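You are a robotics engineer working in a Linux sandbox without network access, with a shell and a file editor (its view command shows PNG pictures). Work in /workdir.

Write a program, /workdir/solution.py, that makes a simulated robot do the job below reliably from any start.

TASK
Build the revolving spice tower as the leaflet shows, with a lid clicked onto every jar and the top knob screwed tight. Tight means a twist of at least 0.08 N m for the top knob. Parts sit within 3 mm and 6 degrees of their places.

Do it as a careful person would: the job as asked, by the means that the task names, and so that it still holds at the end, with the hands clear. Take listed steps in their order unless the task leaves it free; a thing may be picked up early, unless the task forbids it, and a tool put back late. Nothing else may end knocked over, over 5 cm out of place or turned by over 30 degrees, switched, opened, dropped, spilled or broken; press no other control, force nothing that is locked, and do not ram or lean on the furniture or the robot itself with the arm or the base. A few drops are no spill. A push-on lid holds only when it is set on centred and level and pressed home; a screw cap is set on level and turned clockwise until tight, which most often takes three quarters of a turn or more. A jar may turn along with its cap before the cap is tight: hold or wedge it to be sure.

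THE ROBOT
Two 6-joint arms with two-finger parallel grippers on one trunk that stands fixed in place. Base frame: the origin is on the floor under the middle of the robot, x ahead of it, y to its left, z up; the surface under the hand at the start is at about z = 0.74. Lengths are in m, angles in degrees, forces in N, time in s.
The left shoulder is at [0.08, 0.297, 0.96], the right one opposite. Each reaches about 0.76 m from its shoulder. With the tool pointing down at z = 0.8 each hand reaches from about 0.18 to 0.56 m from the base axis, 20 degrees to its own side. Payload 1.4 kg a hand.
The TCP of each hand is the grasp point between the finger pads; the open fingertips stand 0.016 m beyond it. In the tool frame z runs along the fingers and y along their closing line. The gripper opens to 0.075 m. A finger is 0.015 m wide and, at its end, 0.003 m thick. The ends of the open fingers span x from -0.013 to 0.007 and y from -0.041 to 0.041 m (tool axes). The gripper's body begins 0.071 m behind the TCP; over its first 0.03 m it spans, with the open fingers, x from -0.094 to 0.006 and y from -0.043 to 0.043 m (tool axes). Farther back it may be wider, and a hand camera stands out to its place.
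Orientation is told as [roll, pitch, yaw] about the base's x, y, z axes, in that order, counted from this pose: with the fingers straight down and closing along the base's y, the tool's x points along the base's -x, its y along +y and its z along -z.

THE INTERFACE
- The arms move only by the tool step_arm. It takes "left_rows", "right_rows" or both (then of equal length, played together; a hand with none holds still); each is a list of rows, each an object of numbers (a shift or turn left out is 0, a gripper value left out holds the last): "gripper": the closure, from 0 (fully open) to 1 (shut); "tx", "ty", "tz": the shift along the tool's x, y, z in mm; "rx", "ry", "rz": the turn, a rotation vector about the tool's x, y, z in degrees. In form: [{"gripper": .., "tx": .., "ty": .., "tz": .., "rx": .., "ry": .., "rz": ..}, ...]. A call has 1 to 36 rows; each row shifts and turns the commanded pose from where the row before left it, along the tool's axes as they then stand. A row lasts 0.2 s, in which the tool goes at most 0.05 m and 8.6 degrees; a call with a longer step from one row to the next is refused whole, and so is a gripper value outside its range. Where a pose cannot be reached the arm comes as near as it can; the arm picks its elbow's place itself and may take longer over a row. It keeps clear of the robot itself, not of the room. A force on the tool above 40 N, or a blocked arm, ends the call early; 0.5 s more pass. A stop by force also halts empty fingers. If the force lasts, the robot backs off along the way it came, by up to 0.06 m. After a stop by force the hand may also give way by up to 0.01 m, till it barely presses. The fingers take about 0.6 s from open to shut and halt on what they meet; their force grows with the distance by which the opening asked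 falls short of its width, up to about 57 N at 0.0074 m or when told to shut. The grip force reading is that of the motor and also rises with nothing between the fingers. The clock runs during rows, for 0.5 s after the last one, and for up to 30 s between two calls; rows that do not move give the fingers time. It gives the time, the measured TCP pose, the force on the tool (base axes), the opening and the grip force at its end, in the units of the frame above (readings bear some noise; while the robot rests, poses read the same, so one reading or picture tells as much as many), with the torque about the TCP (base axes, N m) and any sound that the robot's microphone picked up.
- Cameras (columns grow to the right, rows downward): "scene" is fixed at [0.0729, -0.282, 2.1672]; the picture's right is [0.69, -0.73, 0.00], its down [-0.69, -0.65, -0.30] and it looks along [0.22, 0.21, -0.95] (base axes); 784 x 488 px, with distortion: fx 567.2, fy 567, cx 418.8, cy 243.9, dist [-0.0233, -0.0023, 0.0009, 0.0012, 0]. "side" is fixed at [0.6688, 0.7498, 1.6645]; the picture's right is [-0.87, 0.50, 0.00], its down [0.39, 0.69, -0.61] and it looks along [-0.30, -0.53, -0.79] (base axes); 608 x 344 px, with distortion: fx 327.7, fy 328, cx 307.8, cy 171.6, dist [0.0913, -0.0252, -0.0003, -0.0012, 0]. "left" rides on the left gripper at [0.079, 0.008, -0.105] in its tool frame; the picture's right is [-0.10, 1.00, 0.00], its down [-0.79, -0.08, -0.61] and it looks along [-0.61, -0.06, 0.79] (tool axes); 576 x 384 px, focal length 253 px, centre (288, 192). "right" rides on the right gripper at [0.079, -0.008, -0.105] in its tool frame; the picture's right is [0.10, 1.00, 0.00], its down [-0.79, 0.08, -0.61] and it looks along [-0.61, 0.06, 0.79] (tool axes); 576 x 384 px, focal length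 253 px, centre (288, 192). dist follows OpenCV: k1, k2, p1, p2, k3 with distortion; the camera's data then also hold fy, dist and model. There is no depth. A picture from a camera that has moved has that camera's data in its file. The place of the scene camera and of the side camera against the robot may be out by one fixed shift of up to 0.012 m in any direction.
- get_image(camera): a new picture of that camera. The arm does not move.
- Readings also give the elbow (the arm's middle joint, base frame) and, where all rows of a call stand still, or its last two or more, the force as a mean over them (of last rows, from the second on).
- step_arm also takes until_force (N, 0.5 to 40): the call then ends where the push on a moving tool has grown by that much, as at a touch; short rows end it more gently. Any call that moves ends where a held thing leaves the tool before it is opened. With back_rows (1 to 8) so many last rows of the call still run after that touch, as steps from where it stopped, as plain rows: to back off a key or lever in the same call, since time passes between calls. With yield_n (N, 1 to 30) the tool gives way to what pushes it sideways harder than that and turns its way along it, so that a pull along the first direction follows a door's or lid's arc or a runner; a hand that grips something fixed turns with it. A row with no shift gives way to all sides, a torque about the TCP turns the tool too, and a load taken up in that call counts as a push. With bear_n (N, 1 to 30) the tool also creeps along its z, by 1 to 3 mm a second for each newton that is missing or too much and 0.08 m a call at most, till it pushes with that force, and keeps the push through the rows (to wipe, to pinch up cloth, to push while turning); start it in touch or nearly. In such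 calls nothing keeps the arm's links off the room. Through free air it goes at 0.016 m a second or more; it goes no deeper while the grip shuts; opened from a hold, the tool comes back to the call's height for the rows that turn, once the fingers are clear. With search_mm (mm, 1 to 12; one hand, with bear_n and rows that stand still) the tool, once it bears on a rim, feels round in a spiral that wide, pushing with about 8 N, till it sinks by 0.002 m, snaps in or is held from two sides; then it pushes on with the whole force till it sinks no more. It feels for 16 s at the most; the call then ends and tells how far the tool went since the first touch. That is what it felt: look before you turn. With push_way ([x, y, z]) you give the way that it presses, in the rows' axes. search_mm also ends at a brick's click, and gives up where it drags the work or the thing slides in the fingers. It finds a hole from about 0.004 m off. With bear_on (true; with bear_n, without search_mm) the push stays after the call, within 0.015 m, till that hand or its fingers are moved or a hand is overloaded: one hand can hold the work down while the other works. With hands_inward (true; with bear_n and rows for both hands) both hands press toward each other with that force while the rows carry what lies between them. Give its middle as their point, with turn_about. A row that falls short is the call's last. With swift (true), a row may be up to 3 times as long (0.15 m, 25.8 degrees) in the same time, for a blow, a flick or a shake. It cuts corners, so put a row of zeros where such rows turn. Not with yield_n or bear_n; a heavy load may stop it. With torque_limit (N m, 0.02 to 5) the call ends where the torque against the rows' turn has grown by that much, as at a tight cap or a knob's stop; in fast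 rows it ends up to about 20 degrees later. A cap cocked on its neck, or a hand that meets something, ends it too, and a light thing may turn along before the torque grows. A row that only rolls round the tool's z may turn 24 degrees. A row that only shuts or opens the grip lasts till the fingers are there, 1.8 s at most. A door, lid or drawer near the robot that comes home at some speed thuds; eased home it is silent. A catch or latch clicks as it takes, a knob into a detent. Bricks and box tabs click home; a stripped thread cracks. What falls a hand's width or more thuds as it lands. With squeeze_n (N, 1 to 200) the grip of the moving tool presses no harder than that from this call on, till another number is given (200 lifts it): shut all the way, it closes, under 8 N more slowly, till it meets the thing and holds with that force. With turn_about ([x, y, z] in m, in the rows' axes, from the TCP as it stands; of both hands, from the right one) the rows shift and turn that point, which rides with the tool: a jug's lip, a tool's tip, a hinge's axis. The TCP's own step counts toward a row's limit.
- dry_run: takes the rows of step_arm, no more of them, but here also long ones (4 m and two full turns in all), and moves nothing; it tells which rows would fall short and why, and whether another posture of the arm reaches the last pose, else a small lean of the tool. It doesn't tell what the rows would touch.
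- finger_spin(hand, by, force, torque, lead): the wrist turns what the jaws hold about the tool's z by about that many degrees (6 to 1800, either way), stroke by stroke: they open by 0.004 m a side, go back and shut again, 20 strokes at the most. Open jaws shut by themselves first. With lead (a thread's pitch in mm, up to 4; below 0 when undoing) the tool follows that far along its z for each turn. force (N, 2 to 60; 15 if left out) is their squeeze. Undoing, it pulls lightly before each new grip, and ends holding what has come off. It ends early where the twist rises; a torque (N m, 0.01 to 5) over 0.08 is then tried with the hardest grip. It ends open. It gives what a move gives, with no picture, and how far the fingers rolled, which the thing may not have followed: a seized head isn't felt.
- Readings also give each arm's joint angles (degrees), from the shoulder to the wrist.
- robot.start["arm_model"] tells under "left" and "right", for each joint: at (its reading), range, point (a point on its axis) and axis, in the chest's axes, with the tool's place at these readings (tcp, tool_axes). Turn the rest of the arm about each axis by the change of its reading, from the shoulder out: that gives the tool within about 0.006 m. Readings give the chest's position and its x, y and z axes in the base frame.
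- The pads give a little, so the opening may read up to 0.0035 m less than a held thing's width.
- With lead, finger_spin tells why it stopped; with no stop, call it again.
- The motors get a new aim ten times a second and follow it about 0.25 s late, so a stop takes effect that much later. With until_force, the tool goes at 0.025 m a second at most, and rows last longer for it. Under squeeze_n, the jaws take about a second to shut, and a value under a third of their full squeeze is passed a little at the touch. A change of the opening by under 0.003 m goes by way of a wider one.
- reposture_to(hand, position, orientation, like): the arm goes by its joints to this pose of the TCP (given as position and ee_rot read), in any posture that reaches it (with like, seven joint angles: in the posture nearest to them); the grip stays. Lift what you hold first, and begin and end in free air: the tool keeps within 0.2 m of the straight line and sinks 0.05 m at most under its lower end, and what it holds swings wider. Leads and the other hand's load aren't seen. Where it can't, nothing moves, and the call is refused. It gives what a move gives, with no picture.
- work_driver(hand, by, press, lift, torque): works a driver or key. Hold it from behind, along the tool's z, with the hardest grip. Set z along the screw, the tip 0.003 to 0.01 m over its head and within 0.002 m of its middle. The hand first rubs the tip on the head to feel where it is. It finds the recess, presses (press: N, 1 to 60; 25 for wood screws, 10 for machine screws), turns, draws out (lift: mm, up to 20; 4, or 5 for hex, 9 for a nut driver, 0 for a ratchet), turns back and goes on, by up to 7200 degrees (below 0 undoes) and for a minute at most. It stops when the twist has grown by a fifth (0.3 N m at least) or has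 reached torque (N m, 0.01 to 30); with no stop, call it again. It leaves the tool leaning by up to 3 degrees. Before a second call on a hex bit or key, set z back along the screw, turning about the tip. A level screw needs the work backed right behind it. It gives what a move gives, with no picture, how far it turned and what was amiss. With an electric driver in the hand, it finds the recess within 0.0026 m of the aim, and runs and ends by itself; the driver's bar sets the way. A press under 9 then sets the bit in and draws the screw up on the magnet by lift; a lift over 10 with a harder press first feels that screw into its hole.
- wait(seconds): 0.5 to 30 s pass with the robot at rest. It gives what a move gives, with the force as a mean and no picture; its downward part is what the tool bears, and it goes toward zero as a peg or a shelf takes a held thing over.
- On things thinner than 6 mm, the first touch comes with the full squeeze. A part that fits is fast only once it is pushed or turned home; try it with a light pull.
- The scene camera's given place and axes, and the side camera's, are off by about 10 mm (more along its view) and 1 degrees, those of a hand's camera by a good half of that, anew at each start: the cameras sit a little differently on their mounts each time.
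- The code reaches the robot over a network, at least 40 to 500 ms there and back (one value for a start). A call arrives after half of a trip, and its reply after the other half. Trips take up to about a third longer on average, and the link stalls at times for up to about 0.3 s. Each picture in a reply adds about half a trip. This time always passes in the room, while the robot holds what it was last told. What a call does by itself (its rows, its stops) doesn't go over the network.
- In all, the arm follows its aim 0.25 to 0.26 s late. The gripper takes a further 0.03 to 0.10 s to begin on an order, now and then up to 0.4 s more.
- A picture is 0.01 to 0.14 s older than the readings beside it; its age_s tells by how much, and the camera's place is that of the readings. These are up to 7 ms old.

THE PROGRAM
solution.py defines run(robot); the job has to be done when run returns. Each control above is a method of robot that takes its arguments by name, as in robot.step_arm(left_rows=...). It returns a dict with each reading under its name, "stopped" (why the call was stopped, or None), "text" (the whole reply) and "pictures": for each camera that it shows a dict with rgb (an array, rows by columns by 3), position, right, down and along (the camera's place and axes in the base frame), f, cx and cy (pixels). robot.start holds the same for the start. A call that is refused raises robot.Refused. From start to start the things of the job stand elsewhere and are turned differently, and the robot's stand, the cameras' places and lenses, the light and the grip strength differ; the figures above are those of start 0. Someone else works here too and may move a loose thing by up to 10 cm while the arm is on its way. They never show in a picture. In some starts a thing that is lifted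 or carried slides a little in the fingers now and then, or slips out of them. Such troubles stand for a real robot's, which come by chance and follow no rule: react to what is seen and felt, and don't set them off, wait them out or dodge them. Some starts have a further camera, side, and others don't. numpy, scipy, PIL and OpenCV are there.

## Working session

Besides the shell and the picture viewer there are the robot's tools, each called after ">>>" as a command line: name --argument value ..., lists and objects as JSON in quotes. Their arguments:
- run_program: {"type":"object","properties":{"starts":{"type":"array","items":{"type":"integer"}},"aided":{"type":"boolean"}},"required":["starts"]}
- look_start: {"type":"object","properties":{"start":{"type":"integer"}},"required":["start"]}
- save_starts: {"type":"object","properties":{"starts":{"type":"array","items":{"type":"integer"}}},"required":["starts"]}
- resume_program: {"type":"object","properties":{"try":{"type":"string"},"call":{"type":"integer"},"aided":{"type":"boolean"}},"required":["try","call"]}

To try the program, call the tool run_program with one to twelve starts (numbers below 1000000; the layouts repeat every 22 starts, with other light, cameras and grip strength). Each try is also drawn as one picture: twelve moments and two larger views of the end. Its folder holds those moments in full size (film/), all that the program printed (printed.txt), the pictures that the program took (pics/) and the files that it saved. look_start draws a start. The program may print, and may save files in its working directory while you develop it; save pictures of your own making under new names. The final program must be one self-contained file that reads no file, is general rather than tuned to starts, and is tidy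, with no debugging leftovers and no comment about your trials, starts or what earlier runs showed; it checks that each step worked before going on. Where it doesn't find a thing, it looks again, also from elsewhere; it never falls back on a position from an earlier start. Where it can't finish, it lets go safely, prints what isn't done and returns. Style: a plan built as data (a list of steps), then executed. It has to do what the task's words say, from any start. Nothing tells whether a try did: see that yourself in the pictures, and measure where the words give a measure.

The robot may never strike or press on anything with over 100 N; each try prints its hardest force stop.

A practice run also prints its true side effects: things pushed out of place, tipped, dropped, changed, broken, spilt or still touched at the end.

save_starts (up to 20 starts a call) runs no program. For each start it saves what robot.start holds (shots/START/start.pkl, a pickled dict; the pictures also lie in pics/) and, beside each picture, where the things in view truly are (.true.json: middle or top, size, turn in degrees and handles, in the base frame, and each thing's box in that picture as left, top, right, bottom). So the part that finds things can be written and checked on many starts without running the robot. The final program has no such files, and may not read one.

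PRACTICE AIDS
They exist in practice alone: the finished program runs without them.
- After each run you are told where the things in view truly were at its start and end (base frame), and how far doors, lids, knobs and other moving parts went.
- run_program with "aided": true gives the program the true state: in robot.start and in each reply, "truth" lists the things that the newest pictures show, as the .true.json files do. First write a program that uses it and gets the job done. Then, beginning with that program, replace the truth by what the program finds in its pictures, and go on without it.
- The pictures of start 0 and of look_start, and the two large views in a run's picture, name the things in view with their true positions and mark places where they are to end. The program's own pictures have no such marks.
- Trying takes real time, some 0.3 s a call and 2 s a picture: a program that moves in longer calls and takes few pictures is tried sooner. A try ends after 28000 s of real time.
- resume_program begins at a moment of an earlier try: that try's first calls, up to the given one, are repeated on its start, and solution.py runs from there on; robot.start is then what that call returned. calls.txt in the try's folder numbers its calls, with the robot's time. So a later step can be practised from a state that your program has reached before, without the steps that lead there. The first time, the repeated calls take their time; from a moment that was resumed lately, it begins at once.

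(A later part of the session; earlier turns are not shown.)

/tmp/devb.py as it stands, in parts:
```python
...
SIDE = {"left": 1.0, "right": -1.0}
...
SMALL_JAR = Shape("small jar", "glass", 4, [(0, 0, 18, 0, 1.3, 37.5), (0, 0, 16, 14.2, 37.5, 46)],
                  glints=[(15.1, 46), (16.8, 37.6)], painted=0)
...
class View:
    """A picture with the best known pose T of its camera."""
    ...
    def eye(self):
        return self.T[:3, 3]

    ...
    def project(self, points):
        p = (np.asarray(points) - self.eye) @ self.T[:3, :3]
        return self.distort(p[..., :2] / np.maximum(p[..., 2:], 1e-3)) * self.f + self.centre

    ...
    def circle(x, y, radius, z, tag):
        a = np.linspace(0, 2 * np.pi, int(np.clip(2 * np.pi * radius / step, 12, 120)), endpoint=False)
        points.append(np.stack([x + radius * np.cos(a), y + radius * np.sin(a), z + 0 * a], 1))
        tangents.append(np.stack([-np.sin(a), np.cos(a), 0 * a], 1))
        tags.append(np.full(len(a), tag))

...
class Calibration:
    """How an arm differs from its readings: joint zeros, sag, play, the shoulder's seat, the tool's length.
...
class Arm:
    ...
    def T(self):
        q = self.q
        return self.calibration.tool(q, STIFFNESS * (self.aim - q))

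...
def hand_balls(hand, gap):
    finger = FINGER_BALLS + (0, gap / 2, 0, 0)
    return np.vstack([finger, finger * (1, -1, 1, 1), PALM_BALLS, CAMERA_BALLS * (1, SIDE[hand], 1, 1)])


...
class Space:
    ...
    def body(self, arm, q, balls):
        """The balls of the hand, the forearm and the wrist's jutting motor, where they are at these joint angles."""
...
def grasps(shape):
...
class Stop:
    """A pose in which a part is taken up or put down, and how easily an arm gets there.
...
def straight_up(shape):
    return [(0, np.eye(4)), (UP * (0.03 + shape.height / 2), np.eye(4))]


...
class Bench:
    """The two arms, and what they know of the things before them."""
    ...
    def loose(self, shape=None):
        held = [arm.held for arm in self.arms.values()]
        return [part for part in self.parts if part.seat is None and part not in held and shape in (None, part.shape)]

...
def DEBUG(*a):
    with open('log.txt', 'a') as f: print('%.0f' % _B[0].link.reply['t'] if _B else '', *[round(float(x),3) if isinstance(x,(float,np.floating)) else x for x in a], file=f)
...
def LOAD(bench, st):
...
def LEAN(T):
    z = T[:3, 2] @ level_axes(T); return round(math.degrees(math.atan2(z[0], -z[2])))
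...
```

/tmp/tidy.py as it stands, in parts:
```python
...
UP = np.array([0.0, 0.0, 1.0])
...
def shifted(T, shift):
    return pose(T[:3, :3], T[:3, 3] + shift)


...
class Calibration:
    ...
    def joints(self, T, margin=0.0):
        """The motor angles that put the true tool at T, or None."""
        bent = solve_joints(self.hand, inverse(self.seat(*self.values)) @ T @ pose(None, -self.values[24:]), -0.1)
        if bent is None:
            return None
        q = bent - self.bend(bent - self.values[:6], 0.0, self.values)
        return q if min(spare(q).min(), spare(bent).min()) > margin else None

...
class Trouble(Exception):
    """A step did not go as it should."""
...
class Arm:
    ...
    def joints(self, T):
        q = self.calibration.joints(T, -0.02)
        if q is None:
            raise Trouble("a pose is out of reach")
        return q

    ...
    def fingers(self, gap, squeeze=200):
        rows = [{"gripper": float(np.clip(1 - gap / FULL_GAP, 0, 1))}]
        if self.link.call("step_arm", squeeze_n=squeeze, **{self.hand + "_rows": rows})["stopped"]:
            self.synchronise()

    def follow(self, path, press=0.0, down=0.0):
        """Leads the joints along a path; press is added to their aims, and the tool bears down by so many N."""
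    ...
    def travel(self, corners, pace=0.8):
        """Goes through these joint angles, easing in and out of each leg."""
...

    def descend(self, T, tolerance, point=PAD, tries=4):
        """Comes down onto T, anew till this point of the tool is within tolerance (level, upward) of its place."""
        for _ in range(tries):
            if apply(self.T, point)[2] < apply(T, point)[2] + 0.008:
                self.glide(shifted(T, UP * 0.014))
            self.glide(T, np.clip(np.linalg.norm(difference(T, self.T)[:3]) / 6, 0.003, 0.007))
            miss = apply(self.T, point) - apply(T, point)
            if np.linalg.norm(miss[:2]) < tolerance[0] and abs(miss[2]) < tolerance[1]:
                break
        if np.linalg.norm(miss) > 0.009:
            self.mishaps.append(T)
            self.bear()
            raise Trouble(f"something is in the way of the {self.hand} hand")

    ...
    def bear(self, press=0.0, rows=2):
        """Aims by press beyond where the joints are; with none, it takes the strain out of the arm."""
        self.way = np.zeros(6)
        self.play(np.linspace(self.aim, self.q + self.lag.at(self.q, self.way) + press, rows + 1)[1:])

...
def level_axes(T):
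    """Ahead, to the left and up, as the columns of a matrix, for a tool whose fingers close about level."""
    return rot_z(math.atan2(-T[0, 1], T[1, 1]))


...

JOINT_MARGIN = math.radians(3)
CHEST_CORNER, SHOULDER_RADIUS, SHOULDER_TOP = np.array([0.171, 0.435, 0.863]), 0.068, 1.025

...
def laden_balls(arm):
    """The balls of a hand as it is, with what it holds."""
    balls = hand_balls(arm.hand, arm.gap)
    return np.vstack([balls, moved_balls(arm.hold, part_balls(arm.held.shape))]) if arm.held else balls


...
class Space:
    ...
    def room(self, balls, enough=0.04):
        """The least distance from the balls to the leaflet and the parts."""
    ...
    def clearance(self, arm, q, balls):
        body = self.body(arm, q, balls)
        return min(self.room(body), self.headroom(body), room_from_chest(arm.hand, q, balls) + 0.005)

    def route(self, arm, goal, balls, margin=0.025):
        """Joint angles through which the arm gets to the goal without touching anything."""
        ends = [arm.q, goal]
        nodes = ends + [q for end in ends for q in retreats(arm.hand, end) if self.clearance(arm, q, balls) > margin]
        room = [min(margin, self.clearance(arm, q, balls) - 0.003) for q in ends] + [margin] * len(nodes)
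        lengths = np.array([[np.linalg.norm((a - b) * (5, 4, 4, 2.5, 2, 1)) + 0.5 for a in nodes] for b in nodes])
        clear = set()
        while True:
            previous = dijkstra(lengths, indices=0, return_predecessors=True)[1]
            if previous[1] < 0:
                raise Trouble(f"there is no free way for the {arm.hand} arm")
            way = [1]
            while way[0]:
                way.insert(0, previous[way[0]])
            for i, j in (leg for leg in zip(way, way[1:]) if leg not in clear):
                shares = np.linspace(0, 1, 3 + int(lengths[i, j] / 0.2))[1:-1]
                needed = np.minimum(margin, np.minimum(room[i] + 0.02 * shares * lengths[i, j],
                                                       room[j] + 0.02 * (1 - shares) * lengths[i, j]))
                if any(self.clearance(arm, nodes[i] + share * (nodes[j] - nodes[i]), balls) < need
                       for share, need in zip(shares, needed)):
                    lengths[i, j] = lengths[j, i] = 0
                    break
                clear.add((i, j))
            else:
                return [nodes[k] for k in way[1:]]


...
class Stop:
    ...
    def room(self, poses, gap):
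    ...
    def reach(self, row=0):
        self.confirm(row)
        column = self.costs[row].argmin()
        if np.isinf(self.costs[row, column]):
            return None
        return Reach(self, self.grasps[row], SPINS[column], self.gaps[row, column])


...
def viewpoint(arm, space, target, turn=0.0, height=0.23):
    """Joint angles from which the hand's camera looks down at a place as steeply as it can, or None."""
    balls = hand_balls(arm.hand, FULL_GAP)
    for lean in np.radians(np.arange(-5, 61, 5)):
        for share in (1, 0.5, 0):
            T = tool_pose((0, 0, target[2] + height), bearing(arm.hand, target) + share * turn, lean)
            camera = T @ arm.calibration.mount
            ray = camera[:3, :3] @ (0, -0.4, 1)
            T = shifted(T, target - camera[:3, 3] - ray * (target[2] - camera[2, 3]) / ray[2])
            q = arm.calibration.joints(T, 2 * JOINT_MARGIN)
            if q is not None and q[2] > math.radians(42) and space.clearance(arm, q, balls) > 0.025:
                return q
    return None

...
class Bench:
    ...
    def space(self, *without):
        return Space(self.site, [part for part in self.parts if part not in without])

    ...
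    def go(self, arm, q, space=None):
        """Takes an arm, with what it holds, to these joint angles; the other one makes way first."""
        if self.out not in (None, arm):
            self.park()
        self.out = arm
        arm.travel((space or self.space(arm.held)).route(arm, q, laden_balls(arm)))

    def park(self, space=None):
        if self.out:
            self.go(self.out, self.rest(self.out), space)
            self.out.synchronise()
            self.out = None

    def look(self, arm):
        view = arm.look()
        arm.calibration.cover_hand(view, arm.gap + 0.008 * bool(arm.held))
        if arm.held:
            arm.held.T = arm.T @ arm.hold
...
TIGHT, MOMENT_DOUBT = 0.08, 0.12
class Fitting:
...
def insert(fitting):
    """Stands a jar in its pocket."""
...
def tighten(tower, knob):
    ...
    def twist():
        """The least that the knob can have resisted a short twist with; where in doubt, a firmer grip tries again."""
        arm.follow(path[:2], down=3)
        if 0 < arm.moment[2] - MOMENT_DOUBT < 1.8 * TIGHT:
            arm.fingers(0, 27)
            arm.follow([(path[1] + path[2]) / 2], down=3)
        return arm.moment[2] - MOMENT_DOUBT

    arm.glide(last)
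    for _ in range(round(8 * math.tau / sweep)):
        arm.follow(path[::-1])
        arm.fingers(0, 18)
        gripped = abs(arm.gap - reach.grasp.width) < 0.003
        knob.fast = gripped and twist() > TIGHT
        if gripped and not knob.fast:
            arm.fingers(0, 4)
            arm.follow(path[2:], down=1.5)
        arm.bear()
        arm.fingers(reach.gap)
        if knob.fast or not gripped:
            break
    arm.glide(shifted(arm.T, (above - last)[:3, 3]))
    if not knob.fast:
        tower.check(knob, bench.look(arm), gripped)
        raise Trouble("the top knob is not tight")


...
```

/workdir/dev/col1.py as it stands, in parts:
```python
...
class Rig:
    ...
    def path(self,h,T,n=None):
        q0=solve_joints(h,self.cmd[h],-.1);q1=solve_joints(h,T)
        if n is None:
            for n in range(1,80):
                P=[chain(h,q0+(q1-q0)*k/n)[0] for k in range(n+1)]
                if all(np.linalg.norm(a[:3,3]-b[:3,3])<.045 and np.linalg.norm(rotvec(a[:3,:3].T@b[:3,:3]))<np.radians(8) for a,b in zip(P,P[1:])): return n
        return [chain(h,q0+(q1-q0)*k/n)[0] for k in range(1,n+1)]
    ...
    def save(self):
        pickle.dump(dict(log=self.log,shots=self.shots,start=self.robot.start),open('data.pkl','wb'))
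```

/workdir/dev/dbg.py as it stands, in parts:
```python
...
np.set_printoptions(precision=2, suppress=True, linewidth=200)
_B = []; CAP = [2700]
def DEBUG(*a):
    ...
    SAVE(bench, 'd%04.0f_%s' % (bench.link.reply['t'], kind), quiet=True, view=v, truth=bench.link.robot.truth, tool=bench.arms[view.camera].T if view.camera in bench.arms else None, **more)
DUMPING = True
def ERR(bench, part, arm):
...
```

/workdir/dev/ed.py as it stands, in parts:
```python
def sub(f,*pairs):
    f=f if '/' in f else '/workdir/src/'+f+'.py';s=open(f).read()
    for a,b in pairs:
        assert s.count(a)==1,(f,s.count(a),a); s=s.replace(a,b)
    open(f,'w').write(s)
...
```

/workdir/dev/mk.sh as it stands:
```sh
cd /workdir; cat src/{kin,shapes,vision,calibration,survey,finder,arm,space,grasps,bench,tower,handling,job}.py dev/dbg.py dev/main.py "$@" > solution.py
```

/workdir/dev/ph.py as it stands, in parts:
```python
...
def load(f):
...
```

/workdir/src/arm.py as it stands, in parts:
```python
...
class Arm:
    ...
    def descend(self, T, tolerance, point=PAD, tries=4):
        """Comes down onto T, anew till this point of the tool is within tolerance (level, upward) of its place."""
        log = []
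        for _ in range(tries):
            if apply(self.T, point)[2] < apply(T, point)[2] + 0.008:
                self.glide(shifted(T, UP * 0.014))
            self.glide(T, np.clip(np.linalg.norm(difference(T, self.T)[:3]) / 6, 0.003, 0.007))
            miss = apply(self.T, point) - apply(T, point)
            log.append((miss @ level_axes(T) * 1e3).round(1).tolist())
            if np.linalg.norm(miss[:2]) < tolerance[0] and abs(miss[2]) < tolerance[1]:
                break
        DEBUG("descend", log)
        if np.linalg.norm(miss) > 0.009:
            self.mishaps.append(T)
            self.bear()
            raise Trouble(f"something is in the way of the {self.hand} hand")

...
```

View /tmp/m.png

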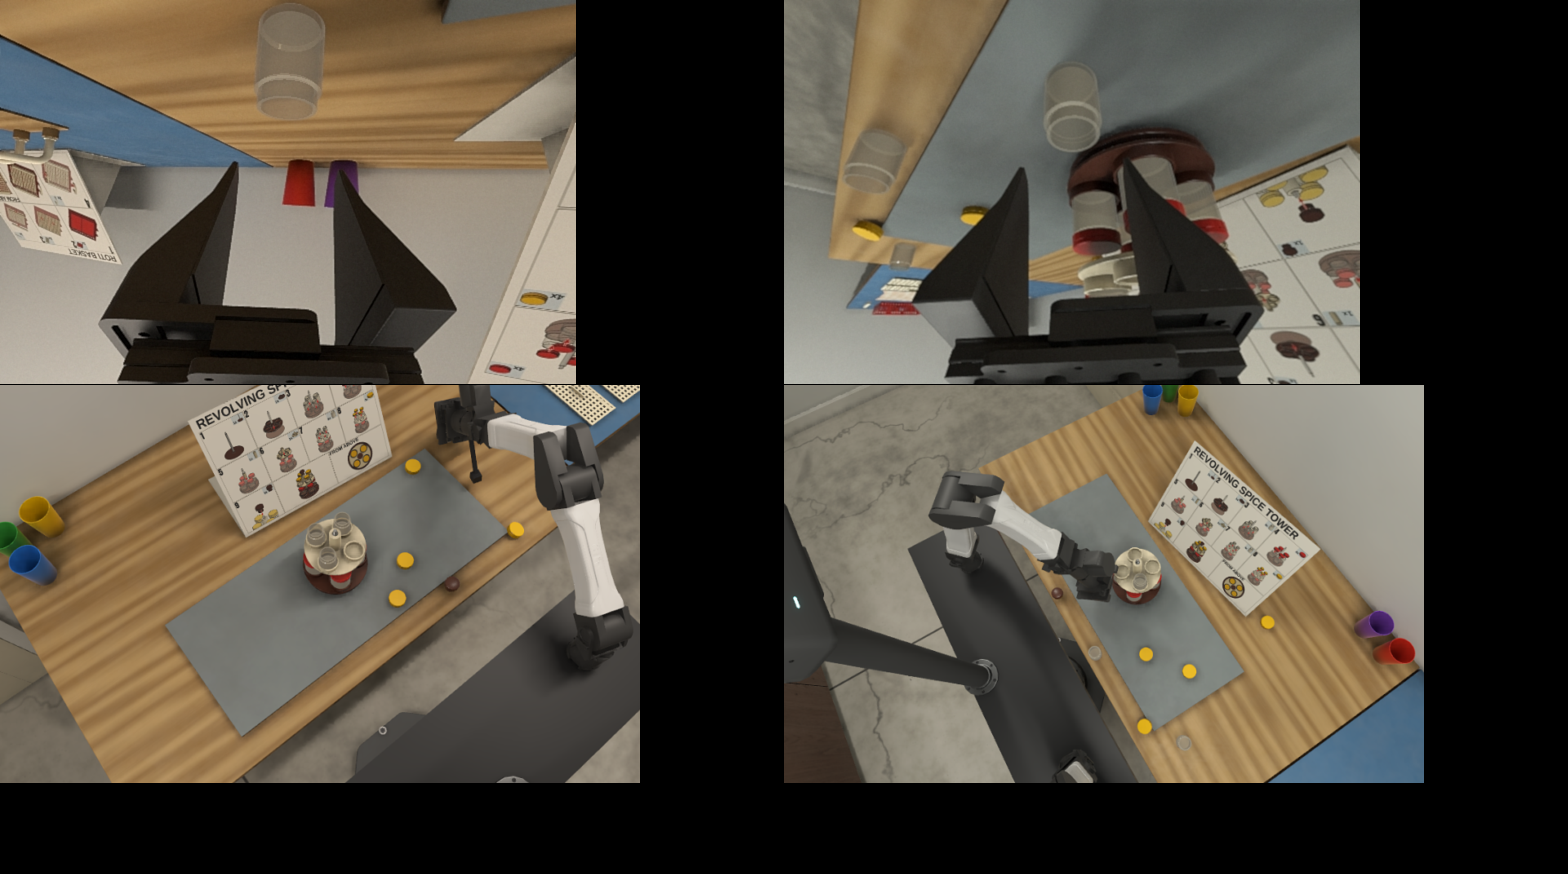

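View /workdir/runs/039_start267/film.png

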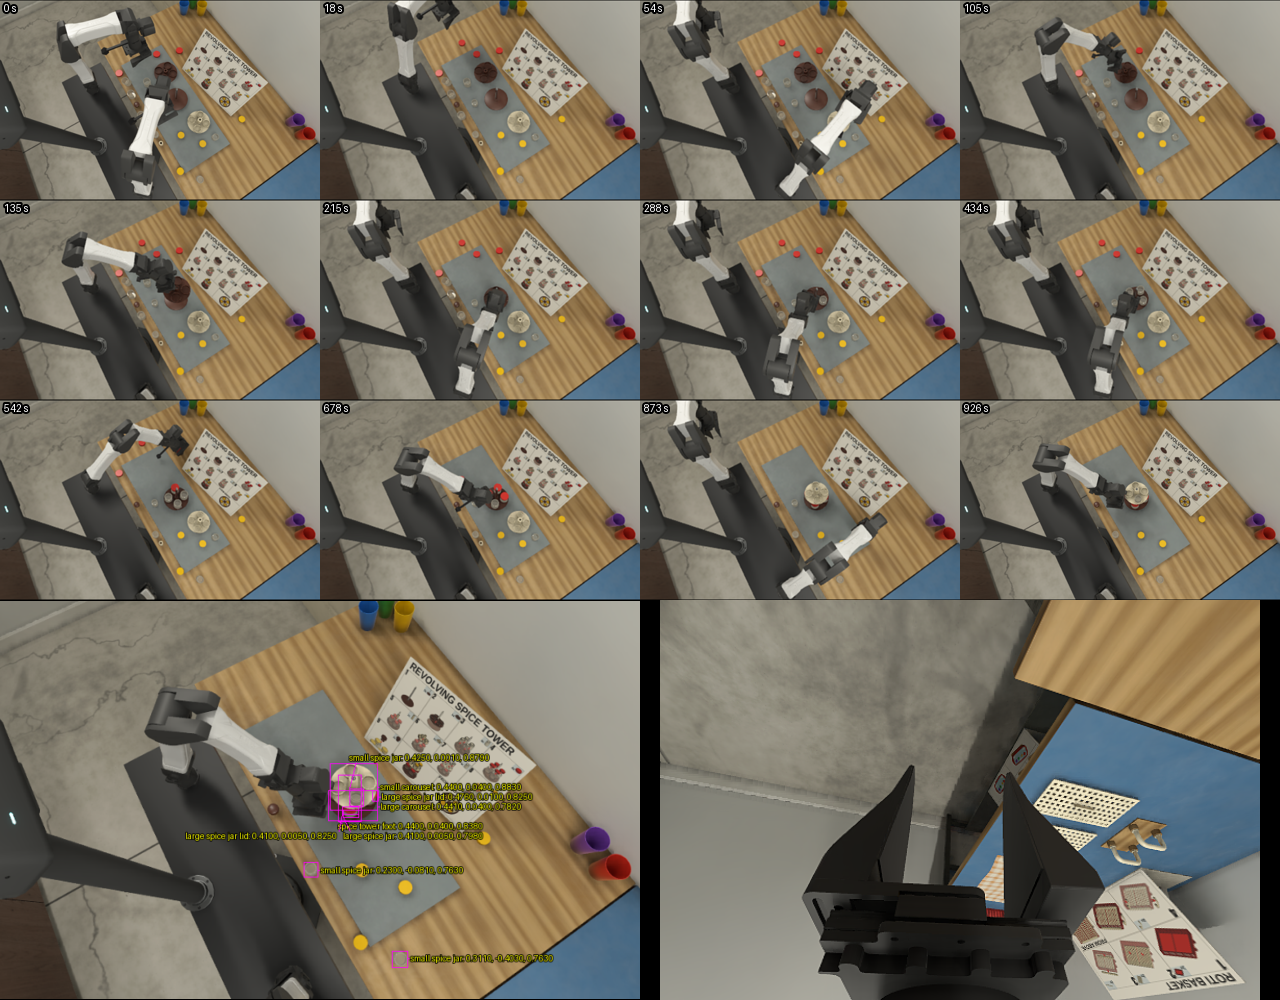

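```bash
cd /workdir && cat dev/ed.py && python3 - <<'E'
import sys; sys.path.insert(0,'dev')
from ed import *
sub('space',
("JOINT_MARGIN = math.radians(3)\n","JOINT_MARGIN, CLEAR = math.radians(3), 0.025\n"),
('''    def route(self, arm, goal, balls, margin=0.025):
        """Joint angles through which the arm gets to the goal without touching anything."""''',
'''    def route(self, arm, goal, balls):
        """Joint angles through which the arm gets to the goal without touching anything, or None."""'''),
("if self.clearance(arm, q, balls) > margin]","if self.clearance(arm, q, balls) > CLEAR]"),
("room = [min(margin, self.clearance(arm, q, balls) - 0.003) for q in ends] + [margin] * len(nodes)","room = [min(CLEAR, self.clearance(arm, q, balls) - 0.003) for q in ends] + [CLEAR] * len(nodes)"),
('''                raise Trouble(f"there is no free way for the {arm.hand} arm")''','''                return None'''),
('''                needed = np.minimum(margin, np.minimum(room[i] + 0.02 * shares * lengths[i, j],
                                                       room[j] + 0.02 * (1 - shares) * lengths[i, j]))''',
'''                needed = np.minimum(CLEAR, np.minimum(room[i] + 0.02 * shares * lengths[i, j],
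                                                      room[j] + 0.02 * (1 - shares) * lengths[i, j]))'''))
sub('grasps',("space.clearance(arm, q, balls) > 0.025:","space.clearance(arm, q, balls) > CLEAR:"))
sub('bench',
('''        """Takes an arm, with what it holds, to these joint angles; the other one makes way first."""
        if self.out not in (None, arm):
            self.park()
        self.out = arm
        arm.travel((space or self.space(arm.held)).route(arm, q, laden_balls(arm)))
''','''        """Takes an arm, with what it holds, to these joint angles; the other one makes way first.

        A hand that is hemmed in is lifted out bit by bit, as it has come down, till there is a free way.
        """
        if self.out not in (None, arm):
            self.park()
        self.out, space, balls, start = arm, space or self.space(arm.held), laden_balls(arm), arm.T
        for lift in np.arange(0.02, 0.2, 0.02):
            if way := space.route(arm, q, balls):
                return arm.travel(way)
            if space.clearance(arm, arm.q, balls) > CLEAR:
                break
            DEBUG("hemmed in", space.clearance(arm, arm.q, balls))
            arm.rise(shifted(start, UP * lift))
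        raise Trouble(f"there is no free way for the {arm.hand} arm")
'''))
sub('arm',
('''    def descend(self''','''    def rise(self, T):
        """Goes slowly up to T or, where that is out of reach, lifts the whole arm a little."""
        q = self.calibration.joints(T)
        self.follow(np.linspace(self.q, self.q - (0, 0.04, 0, 0, 0, 0) if q is None else q, 5)[1:])

    def descend(self'''),
('''            log.append((miss @ level_axes(T) * 1e3).round(1).tolist())
''','''            log.append((miss @ level_axes(T) * 1e3).round(1).tolist())
            if np.linalg.norm(miss) > 0.006: DEBUG("  short", np.degrees(self.q), "off", np.degrees(self.q - self.joints(T)), "aim", np.degrees(self.aim - self.q), "way", self.way, "lag", self.lag.values[:6], np.degrees(self.lag.values[6:12]), self.lag.values[12], self.link.reply[self.hand + "_force"])
'''))
sub('job',
('''        knob.fast = gripped and twist() > TIGHT
        if gripped and not knob.fast:
            arm.fingers(0, 4)
            arm.follow(path[2:], down=1.5)
        arm.bear()
        arm.fingers(reach.gap)
''','''        try:
            knob.fast = gripped and twist() > TIGHT
            if gripped and not knob.fast:
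                arm.fingers(0, 4)
                arm.follow(path[2:], down=1.5)
            arm.bear()
        finally:
            arm.fingers(reach.gap)
'''))
E
cat dev/tidy.py; cat dev/main.py; bash dev/mk.sh; python3 dev/fake.py 031_start173 p01 | tail -8
```

```text
def sub(f,*pairs):
    f=f if '/' in f else '/workdir/src/'+f+'.py';s=open(f).read()
    for a,b in pairs:
        assert s.count(a)==1,(f,s.count(a),a); s=s.replace(a,b)
    open(f,'w').write(s)
def span(f,a,b,new):
    f=f if '/' in f else '/workdir/src/'+f+'.py';s=open(f).read();assert s.count(a)==1,(f,s.count(a),a);i=s.index(a);j=s.index(b,i+1) if b else len(s)
    open(f,'w').write(s[:i]+new+s[j:])
# builds the final file: the sources without their debugging lines
import ast,sys,re
src=''.join(open(f'/workdir/src/{n}.py').read() for n in 'kin shapes vision calibration survey finder arm space grasps bench tower handling job'.split())
DBG={'DEBUG','SNAP','SAVE','KEEP','DUMP','LAG','TRUTH','RESUME'}
def debug(n):
    if isinstance(n,ast.Expr) and isinstance(n.value,ast.Call):
        f=n.value.func
        return getattr(f,'id',None) in DBG or (isinstance(f,ast.Attribute) and getattr(f.value,'id',None)=='log')
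    if isinstance(n,ast.Assign): return getattr(n.targets[0],'id',None)=='log'
    return isinstance(n,ast.If) and not n.orelse and all(map(debug,n.body))
drop={k for n in ast.walk(ast.parse(src)) if debug(n) for k in range(n.lineno,n.end_lineno+1)}
out=''.join(l for k,l in enumerate(src.splitlines(True),1) if k not in drop)
for a,b in [('        score = fit_pose(part, [view], others, slack, frame=pose(axes, pads))','        fit_pose(part, [view], others, slack, frame=pose(axes, pads))'),
            ('        found = find_parts(self.site, views, [*self.missing(), *doubted], self.parts)\n        self.parts += found\n','        self.parts += find_parts(self.site, views, [*self.missing(), *doubted], self.parts)\n'),
            ('cost, carries, part, part.T = min(','_, carries, part, part.T = min(')]:
    assert out.count(a)==1,a; out=out.replace(a,b)
tree=ast.parse(out)
assert not re.search(r'\b(DEBUG|SNAP|SAVE|KEEP|DUMP|LAG|TRUTH|RESUME|ERR|LEAN|traceback|pickle|truth|open\()\b',out)
for f in ast.walk(tree):
    if isinstance(f,ast.FunctionDef):
        names=[n for n in ast.walk(f) if isinstance(n,ast.Name)]
        loads={n.id for n in names if isinstance(n.ctx,ast.Load)}
        for u in ({n.id for n in names}|{a.arg for a in f.args.args})-loads-{'_','self'}: print('unused in',f.name,u)
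for n in set(re.findall(r'(?:def|class) (\w+)',out))|set(re.findall(r'\b[A-Z][A-Z_]{2,}\b',out))|set(re.findall(r'self\.(\w+)',out)):
    if len(re.findall(r'\b'+n+r'\b',out))<2 and n not in('run',) and 'cv2.'+n not in out: print('unused',n)
print('long lines',[k for k,l in enumerate(out.splitlines(),1) if len(l)>120]); print(len(out.splitlines()),'lines')
open(sys.argv[1] if sys.argv[1:] else '/workdir/solution.py','w').write(out)

def RESUME(b):
    import glob
    _B.append(b);t=b.link.reply['t']
    if t>1:
        for f in sorted(glob.glob('/workdir/runs/*/p*.pkl'),reverse=True):
            st=pickle.load(open(f,'rb'))
            if 'q' in st and abs(st['t']-t)<40 and np.abs(np.array(st['q'])-[a.q for a in b.arms.values()]).max()<.004: break
        else: raise ValueError('no state')
        LOAD(b,st);b.link.robot.n=st['n'];DEBUG('resumed',f,st['t'])
_run=run
def run(robot):
    if robot.start['t']>1: robot.start.setdefault('pictures',{}).update({h:robot.get_image(camera=h)['pictures'][h] for h in SIDE})
    try: _run(Counter(robot));DEBUG('END')
    except BaseException: DEBUG(traceback.format_exc())
1562 twist 0.0
1579 twist 0.4
1591 review 0.8
1591 review 0.8
1591 review 0.8
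1591 review 0.8
1591 END
 real 33.42116379737854
```

```bash
cd /workdir && sed -i '/SNAP(bench.look(arm)/d; /^ *TRUTH(bench/d' src/*.py && sed -i 's/CAP = \[2700\]/CAP = [1200]/; s/^DUMPING = True/DUMPING = False/' dev/dbg.py && bash dev/mk.sh && python3 -c "import ast;ast.parse(open('solution.py').read())" && grep -n "" runs/039_start265/printed.txt | head; grep -n reposture runs/039_start265/calls.txt | tr '\n' ' '
```

```text
1:The spice tower is built.
2:2 5.7 s reposture_to 4:4 11.4 s reposture_to 23:23 43.3 s reposture_to 41:41 77.3 s reposture_to 295:295 660.6 s reposture_to 370:370 820.9 s reposture_to 486:486 1069.1 s reposture_to 519:519 1144.1 s reposture_to 554:554 1215.3 s reposture_to 567:567 1252.3 s reposture_to 590:590 1302.3 s reposture_to 620:620 1371.5 s reposture_to 758:758 1726.9 s reposture_to 
```

>>> run_program --starts '[263,267,265]'

```text
start 263: the program ran to its end; ended at 1209 s after 540 calls; force stops 0; side effects: sp small lid3 is still touched; picture: runs/040_start263/film.png
truly, at the start (base frame, m): spice tower foot middle [0.54, -0.06, 0.838], turned -90.0 degrees; large carousel middle [0.578, 0.125, 0.764], turned -90.0 degrees; large spice jar middle [0.335, 0.157, 0.771], turned -149.0 degrees; large spice jar middle [0.337, 0.031, 0.767], turned -117.0 degrees; large spice jar middle [0.434, 0.115, 0.776], turned 66.0 degrees; large spice jar middle [0.488, 0.249, 0.776], turned 2.0 degrees; small carousel middle [0.578, -0.245, 0.78], turned -90.0 degrees; small spice jar middle [0.319, -0.16, 0.763], turned -99.0 degrees; small spice jar middle [0.409, -0.501, 0.763], turned -91.0 degrees; small spice jar middle [0.655, -0.512, 0.763], turned 156.0 degrees; small spice jar middle [0.438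, -0.315, 0.772], turned -40.0 degrees; spacer tube middle [0.37, -0.173, 0.776], turned 106.0 degrees; large spice jar lid middle [0.72, 0.197, 0.746], turned 159.0 degrees; large spice jar lid middle [0.471, 0.327, 0.754], turned -150.0 degrees; large spice jar lid middle [0.45, 0.428, 0.746], turned 71.0 degrees; large spice jar lid middle [0.595, 0.27, 0.755], turned 129.0 degrees
truly, at the end (base frame, m): spice tower foot middle [0.54, -0.06, 0.838], turned -90.0 degrees; large carousel middle [0.54, -0.06, 0.782], turned 109.0 degrees; large spice jar middle [0.519, -0.101, 0.798], turned -49.0 degrees; large spice jar middle [0.56, -0.018, 0.798], turned 80.0 degrees; large spice jar middle [0.498, -0.039, 0.798], turned -7.0 degrees; large spice jar middle [0.581, -0.08, 0.798], turned 164.0 degrees; small carousel middle [0.54, -0.06, 0.883], turned -13.0 degrees; small spice jar middle [0.505, -0.083, 0.879], turned -7.0 degrees; small spice jar middle [0.563, -0.095, 0.879], turned 51.0 degrees; small spice jar middle [0.518, -0.025, 0.879], turned 120.0 degrees; small spice jar middle [0.576, -0.037, 0.879], turned 171.0 degrees; spacer tube middle [0.54, -0.06, 0.824], turned 68.0 degrees; large spice jar lid middle [0.56, -0.018, 0.825], turned 50.0 degrees; large spice jar lid middle [0.498, -0.039, 0.825], turned 125.0 degrees; large spice jar lid middle [0.519, -0.101, 0.825], turned 118.0 degrees; large spice jar lid middle [0.581, -0.08, 0.825], turned -77.0 degrees
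Stopped: 'time cap'.

start 267: the program ran to its end; ended at 1205 s after 521 calls; force stops 0; side effects: none; picture: runs/040_start267/film.png
truly, at the start (base frame, m): spice tower foot middle [0.44, 0.04, 0.838], turned -90.0 degrees; large carousel middle [0.478, 0.225, 0.764], turned -90.0 degrees; large spice jar middle [0.214, 0.055, 0.767], turned 84.0 degrees; large spice jar middle [0.226, 0.2, 0.767], turned 85.0 degrees; large spice jar middle [0.238, 0.288, 0.772], turned -128.0 degrees; large spice jar middle [0.342, 0.214, 0.776], turned -26.0 degrees; small carousel middle [0.478, -0.145, 0.78], turned -90.0 degrees; small spice jar middle [0.23, -0.081, 0.763], turned 168.0 degrees; small spice jar middle [0.317, 0.079, 0.772], turned 82.0 degrees; small spice jar middle [0.311, -0.403, 0.763], turned 0.0 degrees; small spice jar middle [0.503, -0.266, 0.772], turned -83.0 degrees; spacer tube middle [0.232, -0.14, 0.767], turned -151.0 degrees; large spice jar lid middle [0.639, 0.319, 0.746], turned -28.0 degrees; large spice jar lid middle [0.225, 0.377, 0.746], turned 43.0 degrees; large spice jar lid middle [0.456, 0.502, 0.746], turned -61.0 degrees; large spice jar lid middle [0.495, 0.368, 0.755], turned -145.0 degrees
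truly, at the end (base frame, m): spice tower foot middle [0.441, 0.04, 0.838], turned -90.0 degrees; large carousel middle [0.441, 0.04, 0.782], turned 6.0 degrees; large spice jar middle [0.405, 0.069, 0.798], turned -87.0 degrees; large spice jar middle [0.412, 0.004, 0.798], turned 58.0 degrees; large spice jar middle [0.47, 0.076, 0.798], turned -18.0 degrees; large spice jar middle [0.476, 0.011, 0.798], turned 53.0 degrees; small carousel middle [0.441, 0.04, 0.883], turned 93.0 degrees; small spice jar middle [0.413, 0.009, 0.879], turned 130.0 degrees; small spice jar middle [0.472, 0.013, 0.879], turned -107.0 degrees; small spice jar middle [0.41, 0.069, 0.879], turned 8.0 degrees; small spice jar middle [0.469, 0.071, 0.879], turned 127.0 degrees; spacer tube middle [0.44, 0.04, 0.824], turned -76.0 degrees; large spice jar lid middle [0.47, 0.076, 0.825], turned -157.0 degrees; large spice jar lid middle [0.412, 0.004, 0.825], turned 19.0 degrees; large spice jar lid middle [0.405, 0.069, 0.825], turned -128.0 degrees; large spice jar lid middle [0.476, 0.011, 0.825], turned -10.0 degrees
Stopped: 'time cap'.

start 265: the program ran to its end; ended at 1212 s after 529 calls; force stops 0; side effects: none; picture: runs/040_start265/film.png
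truly, at the start (base frame, m): spice tower foot middle [0.49, 0.09, 0.838], turned -90.0 degrees; large carousel middle [0.523, 0.302, 0.764], turned 84.0 degrees; large spice jar middle [0.258, 0.217, 0.761], turned 96.0 degrees; large spice jar middle [0.327, 0.073, 0.776], turned 114.0 degrees; large spice jar middle [0.283, 0.491, 0.767], turned 131.0 degrees; large spice jar middle [0.287, 0.367, 0.767], turned -94.0 degrees; small carousel middle [0.528, -0.095, 0.78], turned -90.0 degrees; small spice jar middle [0.521, -0.199, 0.772], turned 57.0 degrees; small spice jar middle [0.309, -0.333, 0.763], turned 14.0 degrees; small spice jar middle [0.259, -0.145, 0.758], turned 88.0 degrees; small spice jar middle [0.292, -0.022, 0.763], turned -62.0 degrees; spacer tube middle [0.278, -0.21, 0.767], turned -85.0 degrees; large spice jar lid middle [0.458, 0.538, 0.746], turned 98.0 degrees; large spice jar lid middle [0.627, 0.465, 0.751], turned 59.0 degrees; large spice jar lid middle [0.71, 0.363, 0.746], turned 159.0 degrees; large spice jar lid middle [0.361, 0.526, 0.746], turned -67.0 degrees
truly, at the end (base frame, m): spice tower foot middle [0.49, 0.09, 0.838], turned -90.0 degrees; large carousel middle [0.49, 0.09, 0.782], turned 28.0 degrees; large spice jar middle [0.476, 0.046, 0.798], turned 41.0 degrees; large spice jar middle [0.446, 0.104, 0.798], turned 140.0 degrees; large spice jar middle [0.504, 0.133, 0.798], turned -50.0 degrees; large spice jar middle [0.534, 0.076, 0.798], turned 3.0 degrees; small carousel middle [0.49, 0.09, 0.883], turned 66.0 degrees; small spice jar middle [0.529, 0.105, 0.879], turned -116.0 degrees; small spice jar middle [0.441, 0.076, 0.883], turned 99.0 degrees; small spice jar middle [0.475, 0.129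, 0.879], turned -76.0 degrees; small spice jar middle [0.505, 0.05, 0.879], turned 88.0 degrees; spacer tube middle [0.49, 0.09, 0.824], turned -71.0 degrees; large spice jar lid middle [0.534, 0.076, 0.825], turned -128.0 degrees; large spice jar lid middle [0.504, 0.133, 0.825], turned -67.0 degrees; large spice jar lid middle [0.446, 0.104, 0.825], turned 171.0 degrees; large spice jar lid middle [0.476, 0.046, 0.825], turned -32.0 degrees
Stopped: 'time cap'.
```

```bash
cd /workdir; for s in 263 267 265; do echo == $s; grep -n "TROUBLE\|short\|hemmed\|FORGET" runs/040_start$s/log.txt | cut -c1-330; done; echo; awk '$1>900 && $1<1060' runs/040_start263/log.txt | cut -c1-300
```

```text
== 263
== 267
5:106 FORGET large carousel [0.48 0.23 0.75]
6:106 TROUBLE the large carousel is no longer where it was ['fetch', 'pick', 'see_loose']
233:978   short [ 41.4   18.19 132.61   2.6   88.71  -0.9 ] off [ 0.19 -0.78 -0.17 -0.04  0.21  0.03] aim [ 0.16  1.53  0.45 -0.5   0.11  0.22] way [ 1.  1.  1. -1.  1.  1.] lag [1.17 1.15 1.07 1.21 0.95 0.99] [ 0.02  0.09 -0.16 -0.14 -0.1  -0.03] 0.0 [-2.4, 2.4, 7.7]
== 265
240:908 TROUBLE the tower did not show where it was ['fetch', 'revolve', 'confirm']

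905 swept [ 3.6 -6.2  0.7]
910 tower 0.573 [-2.5  0.3 -0.6  4.3]
910 plan small jar [ 0.44 -0.32  0.75] [-0. -0.  1.] 3.678 [('right', 24, 24, 24)]
910 revolve left -24.212 -24.211 45
922 tower 0.524 [ 1.  -2.   0.5 -0. ]
930 swept [-0.3 -6.5  0.7]
935 tower 0.452 [-1.7  0.6  0.2  7.7]
935 plan small jar [ 0.44 -0.32  0.75] [-0. -0.  1.] 2.695 [('right', 24, 24, 24)]
953 hover small jar 0.805 [0.3 0.1 0. ]
959 descend [[0.3, -3.1, -0.0], [-0.7, -1.5, 0.5]]
961 grip 34.3 36.0
963 held 0.764 [-0.3 -0.1 -0. ] 
968 held 0.652 [-0.2  0.   0. ] 
968 tower 0.726 [ 0.3 -1.3  0.2 -0.6]
973 descend [[-0.0, -1.4, -0.9]]
977 hook 0.46 [ 6.  -1.4  2.9] [0.5 1.7 0.5] -> [ 0.1 -0.  -2.7]
980 down [ 0.7 -0.   1.2]
984 tower 0.648 [-1.1 -0.   0.5  0.4]
984 placed small jar 0.782 True
984 === saved p15 call 443
984 plan small jar [ 0.65 -0.51  0.74] [-0.  0.  1.] 3.89 [('right', 48, 48, 48)]
984 revolve right -97.401 -97.401 30
991 tower 0.575 [ 1.7 -0.7 -0.5 -0.1]
1002 swept [ 0.4 -6.6  0.3]
1007 tower 0.584 [-0.7 -1.5  0.   5.9]
1007 plan small jar [ 0.65 -0.51  0.74] [-0.  0.  1.] 2.91 [('right', 48, 48, 48)]
1015 hover small jar 0.841 [ 0.7 -0.1  0.2]
1018 descend [[-0.4, 2.3, 0.0]]
1020 grip 34.7 36.0
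1022 held 0.647 [-1.2  0.6 -0. ] 
1029 held 0.57 [ 1.1  0.3 -0. ] 
1029 tower 0.621 [ 1.4 -0.3  0.5 -0.2]
1034 descend [[-0.6, -2.4, 1.2]]
1039 hook 1.05 [ 5.5 -2.4  8.5] [-0.9  0.4  1.3] -> [-0.9 -0.4 -5.1]
1041 down [ 0.  -0.3 -0.1]
1046 tower 0.504 [-0.1  0.9 -0.1  1.1]
1046 placed small jar 0.454 True
1046 === saved p16 call 471
1046 plan yellow lid [ 0.45 -0.19  0.75] [-0. -0.  1.] 2.777 [('right', 40, 40, 40)]
1052 hover yellow lid 0.907 [-0.3  0.2 -0.1]
1055 descend [[-0.1, 1.0, 0.2]]
1056 grip 37.1 38.0
1058 held 0.815 [ 0.4  1.3 -0.1] 
```

```bash
cd /workdir && sed -n 445,462p runs/040_start263/calls.txt | tr '\n' ';'; echo; grep reposture runs/039_start263/calls.txt | tr '\n' ';'; echo;  grep reposture runs/040_start263/calls.txt | tr '\n' ';'; echo; python3 - <<'E'
import json,glob
for r in ('039','040'):
    print(r)
    for f in sorted(glob.glob(f'runs/{r}_start263/pics/*right.json')):
        d=json.load(open(f))
        if d['position'][1]<-.25 and int(f.split('/')[-1][:3])>50: print(f.split('/')[-1],d['position'],d['along'],d['right'])
E
ls runs/040_start263 | tr '\n' ' '
```

```text
445 991.2 s step_arm;446 991.6 s get_image;447 993.6 s step_arm;448 996.7 s step_arm;449 1001.8 s step_arm;450 1003.0 s step_arm;451 1005.3 s step_arm;452 1006.7 s step_arm;453 1007.0 s get_image;454 1014.2 s step_arm;455 1015.4 s step_arm;456 1015.7 s get_image;457 1018.5 s step_arm;458 1019.8 s step_arm;459 1022.2 s step_arm;460 1022.6 s get_image;461 1029.4 s step_arm;462 1029.8 s get_image;
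2 5.9 s reposture_to;4 11.9 s reposture_to;23 48.8 s reposture_to;41 82.7 s reposture_to;124 291.1 s reposture_to;299 656.6 s reposture_to;366 808.0 s reposture_to;397 882.8 s reposture_to;
2 5.9 s reposture_to;4 11.8 s reposture_to;23 48.8 s reposture_to;41 82.7 s reposture_to;137 319.0 s reposture_to;308 680.7 s reposture_to;380 844.7 s reposture_to;423 947.0 s reposture_to;493 1091.2 s reposture_to;515 1144.2 s reposture_to;
039
109_right.json [0.4566, -0.2518, 0.8783] [0.3498, 0.8817, -0.3165] [-0.9359, 0.344, -0.0758]
149_right.json [0.5833, -0.2672, 0.8866] [-0.1909, 0.9218, -0.3377] [-0.9625, -0.2433, -0.1199]
370_right.json [0.4486, -0.275, 0.8875] [0.9565, 0.2344, -0.1736] [-0.2471, 0.9674, -0.0554]
374_right.json [0.451, -0.2767, 0.8881] [0.9581, 0.2304, -0.1699] [-0.2427, 0.9686, -0.0546]
393_right.json [0.3045, -0.4616, 0.896] [0.7969, -0.3431, -0.4973] [0.3859, 0.9224, -0.0179]
397_right.json [0.3054, -0.4616, 0.8983] [0.8001, -0.342, -0.4927] [0.3852, 0.9227, -0.015]
457_right.json [0.3218, -0.3289, 0.8966] [0.8911, 0.1078, -0.4408] [-0.1301, 0.9913, -0.0207]
461_right.json [0.3212, -0.3298, 0.8977] [0.8945, 0.1057, -0.4343] [-0.1269, 0.9918, -0.0198]
475_right.json [0.5092, -0.2599, 0.9617] [0.1223, 0.9388, -0.3223] [-0.9912, 0.0989, -0.0882]
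486_right.json [0.5274, -0.4791, 0.8435] [0.9608, -0.2763, -0.0231] [0.2741, 0.9592, -0.0695]
040
165_right.json [0.5802, -0.2663, 0.8806] [-0.1888, 0.924, -0.3326] [-0.9633, -0.24, -0.1199]
380_right.json [0.4483, -0.2759, 0.8869] [0.9557, 0.2381, -0.1728] [-0.2505, 0.9667, -0.0535]
384_right.json [0.4507, -0.2769, 0.8895] [0.9586, 0.2316, -0.1657] [-0.2431, 0.9686, -0.0526]
409_right.json [0.3035, -0.4637, 0.8986] [0.8015, -0.3357, -0.4949] [0.3777, 0.9258, -0.0164]
413_right.json [0.3063, -0.4626, 0.8959] [0.801, -0.3401, -0.4927] [0.3815, 0.9242, -0.0176]
475_right.json [0.3203, -0.3314, 0.8976] [0.8929, 0.1067, -0.4375] [-0.1263, 0.9919, -0.0159]
481_right.json [0.3218, -0.3301, 0.8981] [0.8946, 0.104, -0.4348] [-0.1256, 0.9919, -0.0212]
496_right.json [0.512, -0.2609, 0.9617] [0.1018, 0.9387, -0.3293] [-0.9935, 0.0786, -0.0831]
506_right.json [0.5288, -0.4792, 0.8398] [0.9603, -0.2775, -0.0284] [0.2751, 0.9589, -0.0693]
510_right.json [0.5256, -0.4794, 0.8393] [0.9591, -0.2812, -0.0306] [0.2784, 0.9576, -0.0746]
571_right.json [0.5128, -0.2574, 0.9627] [0.1084, 0.9355, -0.3363] [-0.9917, 0.0783, -0.1017]
581_right.json [0.4999, -0.3758, 0.8345] [0.9845, -0.02, -0.1739] [0.0109, 0.9985, -0.0532]
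585_right.json [0.5019, -0.374, 0.8338] [0.9845, -0.0151, -0.1747] [0.0061, 0.9986, -0.0521]
calls.txt film film.png lag.pkl log.txt p01.pkl p02.pkl p03.pkl p04.pkl p05.pkl p06.pkl p07.pkl p08.pkl p09.pkl p10.pkl p11.pkl p12.pkl p13.pkl p14.pkl p15.pkl p16.pkl p17.pkl p18.pkl pics printed.txt s0132_above_large_carousel.jpg s0177_placed_large_carousel.jpg s0198_above_large_jar.jpg s0214_placed_large_jar.jpg s0268_above_large_jar.jpg s0284_placed_large_jar.jpg s0337_above_large_jar.jpg s0353_placed_large_jar.jpg s0418_above_large_jar.jpg s0434_placed_large_jar.jpg s0456_above_red_lid.jpg s0473_placed_red_lid.jpg s0515_above_red_lid.jpg s0534_placed_red_lid.jpg s0584_above_red_lid.jpg s0603_placed_red_lid.jpg s0651_above_red_lid.jpg s0668_placed_red_lid.jpg s0706_above_spacer_tube.jpg s0738_placed_spacer_tube.jpg s0757_above_small_carousel.jpg s0757_tower.jpg s0798_placed_small_carousel.jpg s0818_above_small_jar.jpg s0834_placed_small_jar.jpg s0868_above_small_jar.jpg s0884_placed_small_jar.jpg s0968_above_small_jar.jpg s0984_placed_small_jar.jpg s1029_above_small_jar.jpg s1046_placed_small_jar.jpg s1063_above_yellow_lid.jpg s1082_placed_yellow_lid.jpg s1116_above_yellow_lid.jpg s1134_placed_yellow_lid.jpg s1190_above_yellow_lid.jpg solution.py 
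```

```bash
cd /workdir && cat src/{kin,shapes,vision,calibration,survey,finder,arm,space,grasps,bench,tower,handling,job}.py dev/dbg.py > /tmp/devb.py && cat > dev/q1.py <<'E'
import os,json; os.chdir('/tmp')
exec(open('/tmp/devb.py').read())
class O: pass
st=pickle.load(open('/workdir/runs/040_start263/p15.pkl','rb'))
b=Bench.__new__(Bench); b.arms={}
for h,q in zip(SIDE,st['q']):
    a=O(); a.hand=h; a.calibration=Calibration(h,np.eye(4)); a.lag=O(); a.q=q; a.gap=.054; a.mishaps=[]; b.arms[h]=a
LOAD(b,st)
def pic(f):
    d=json.load(open(f+'.json')); d['rgb']=np.array(Image.open(f+'.png').convert('RGB')); return d
arm=b.arms['right']; jar=b.loose(SMALL_JAR)[0]; print(jar.place)
g=[g for g in grasps(SMALL_JAR) if LEAN(g.T)==48]; print([(x.T[:3,3],x.cost) for x in g])
r=Stop(arm,b.space(jar),jar.T,g[:1],straight_up(SMALL_JAR)).reach()
print('target',r.T[:3,3]*1e3,'cam',(r.T@arm.calibration.mount)[:3,3]*1e3, np.degrees(arm.calibration.joints(r.T)), np.degrees(arm.calibration.joints(r.above)))
import glob
v=View('scene',pic(sorted(glob.glob('/workdir/runs/040_start263/pics/*scene.png'))[1][:-4])); v.T=b.overhead.T
im=np.array(Image.open('/workdir/runs/039_start263/film/11_986s.png').convert('RGB')); s=im.shape[1]/v.image.shape[1]*4; im=cv2.resize(im,None,fx=4,fy=4,interpolation=cv2.INTER_CUBIC); raw=im.copy()
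B=b.space().body(arm,arm.calibration.joints(shifted(r.T,-UP*.012)),hand_balls('right',.054))
for w,rr in zip(v.project(B[:,:3]),B[:,3]): cv2.circle(im,(int(w[0]*s),int(w[1]*s)),int(rr*567/1.5*s),(0,255,0),1)
Image.fromarray(np.hstack([raw[:560,1550:2350],im[:560,1550:2350]])).save('/tmp/m.png')
print(np.degrees(arm.calibration.values[:18]), arm.lag.values)
E
python3 dev/q1.py
```

```text
[ 0.65 -0.51  0.74]
[(array([-0.01,  0.  ,  0.03]), np.float64(0.4188790204786391)), (array([-0.01,  0.  ,  0.04]), np.float64(0.9188790204786391)), (array([-0.01,  0.  ,  0.05]), np.float64(2.4188790204786392)), (array([-0.01,  0.  ,  0.05]), np.float64(3.4188790204786392))]
target [ 648.76 -510.65  773.17] cam [ 528.79 -468.96  782.52] [-20.32  60.65  71.54  -2.72  89.45  -0.28] [-20.28  54.91  69.62   4.95  89.48  -0.25]
[ 0.3   0.3  -0.01  2.13  2.68  1.62  0.    0.04  0.02  0.2   0.84  0.34  0.21  0.04  0.02  0.1   0.09  0.13] [ 0.93  1.06  1.08  1.36  0.79  0.84  0.   -0.   -0.    0.   -0.   -0.    0.  ]
```

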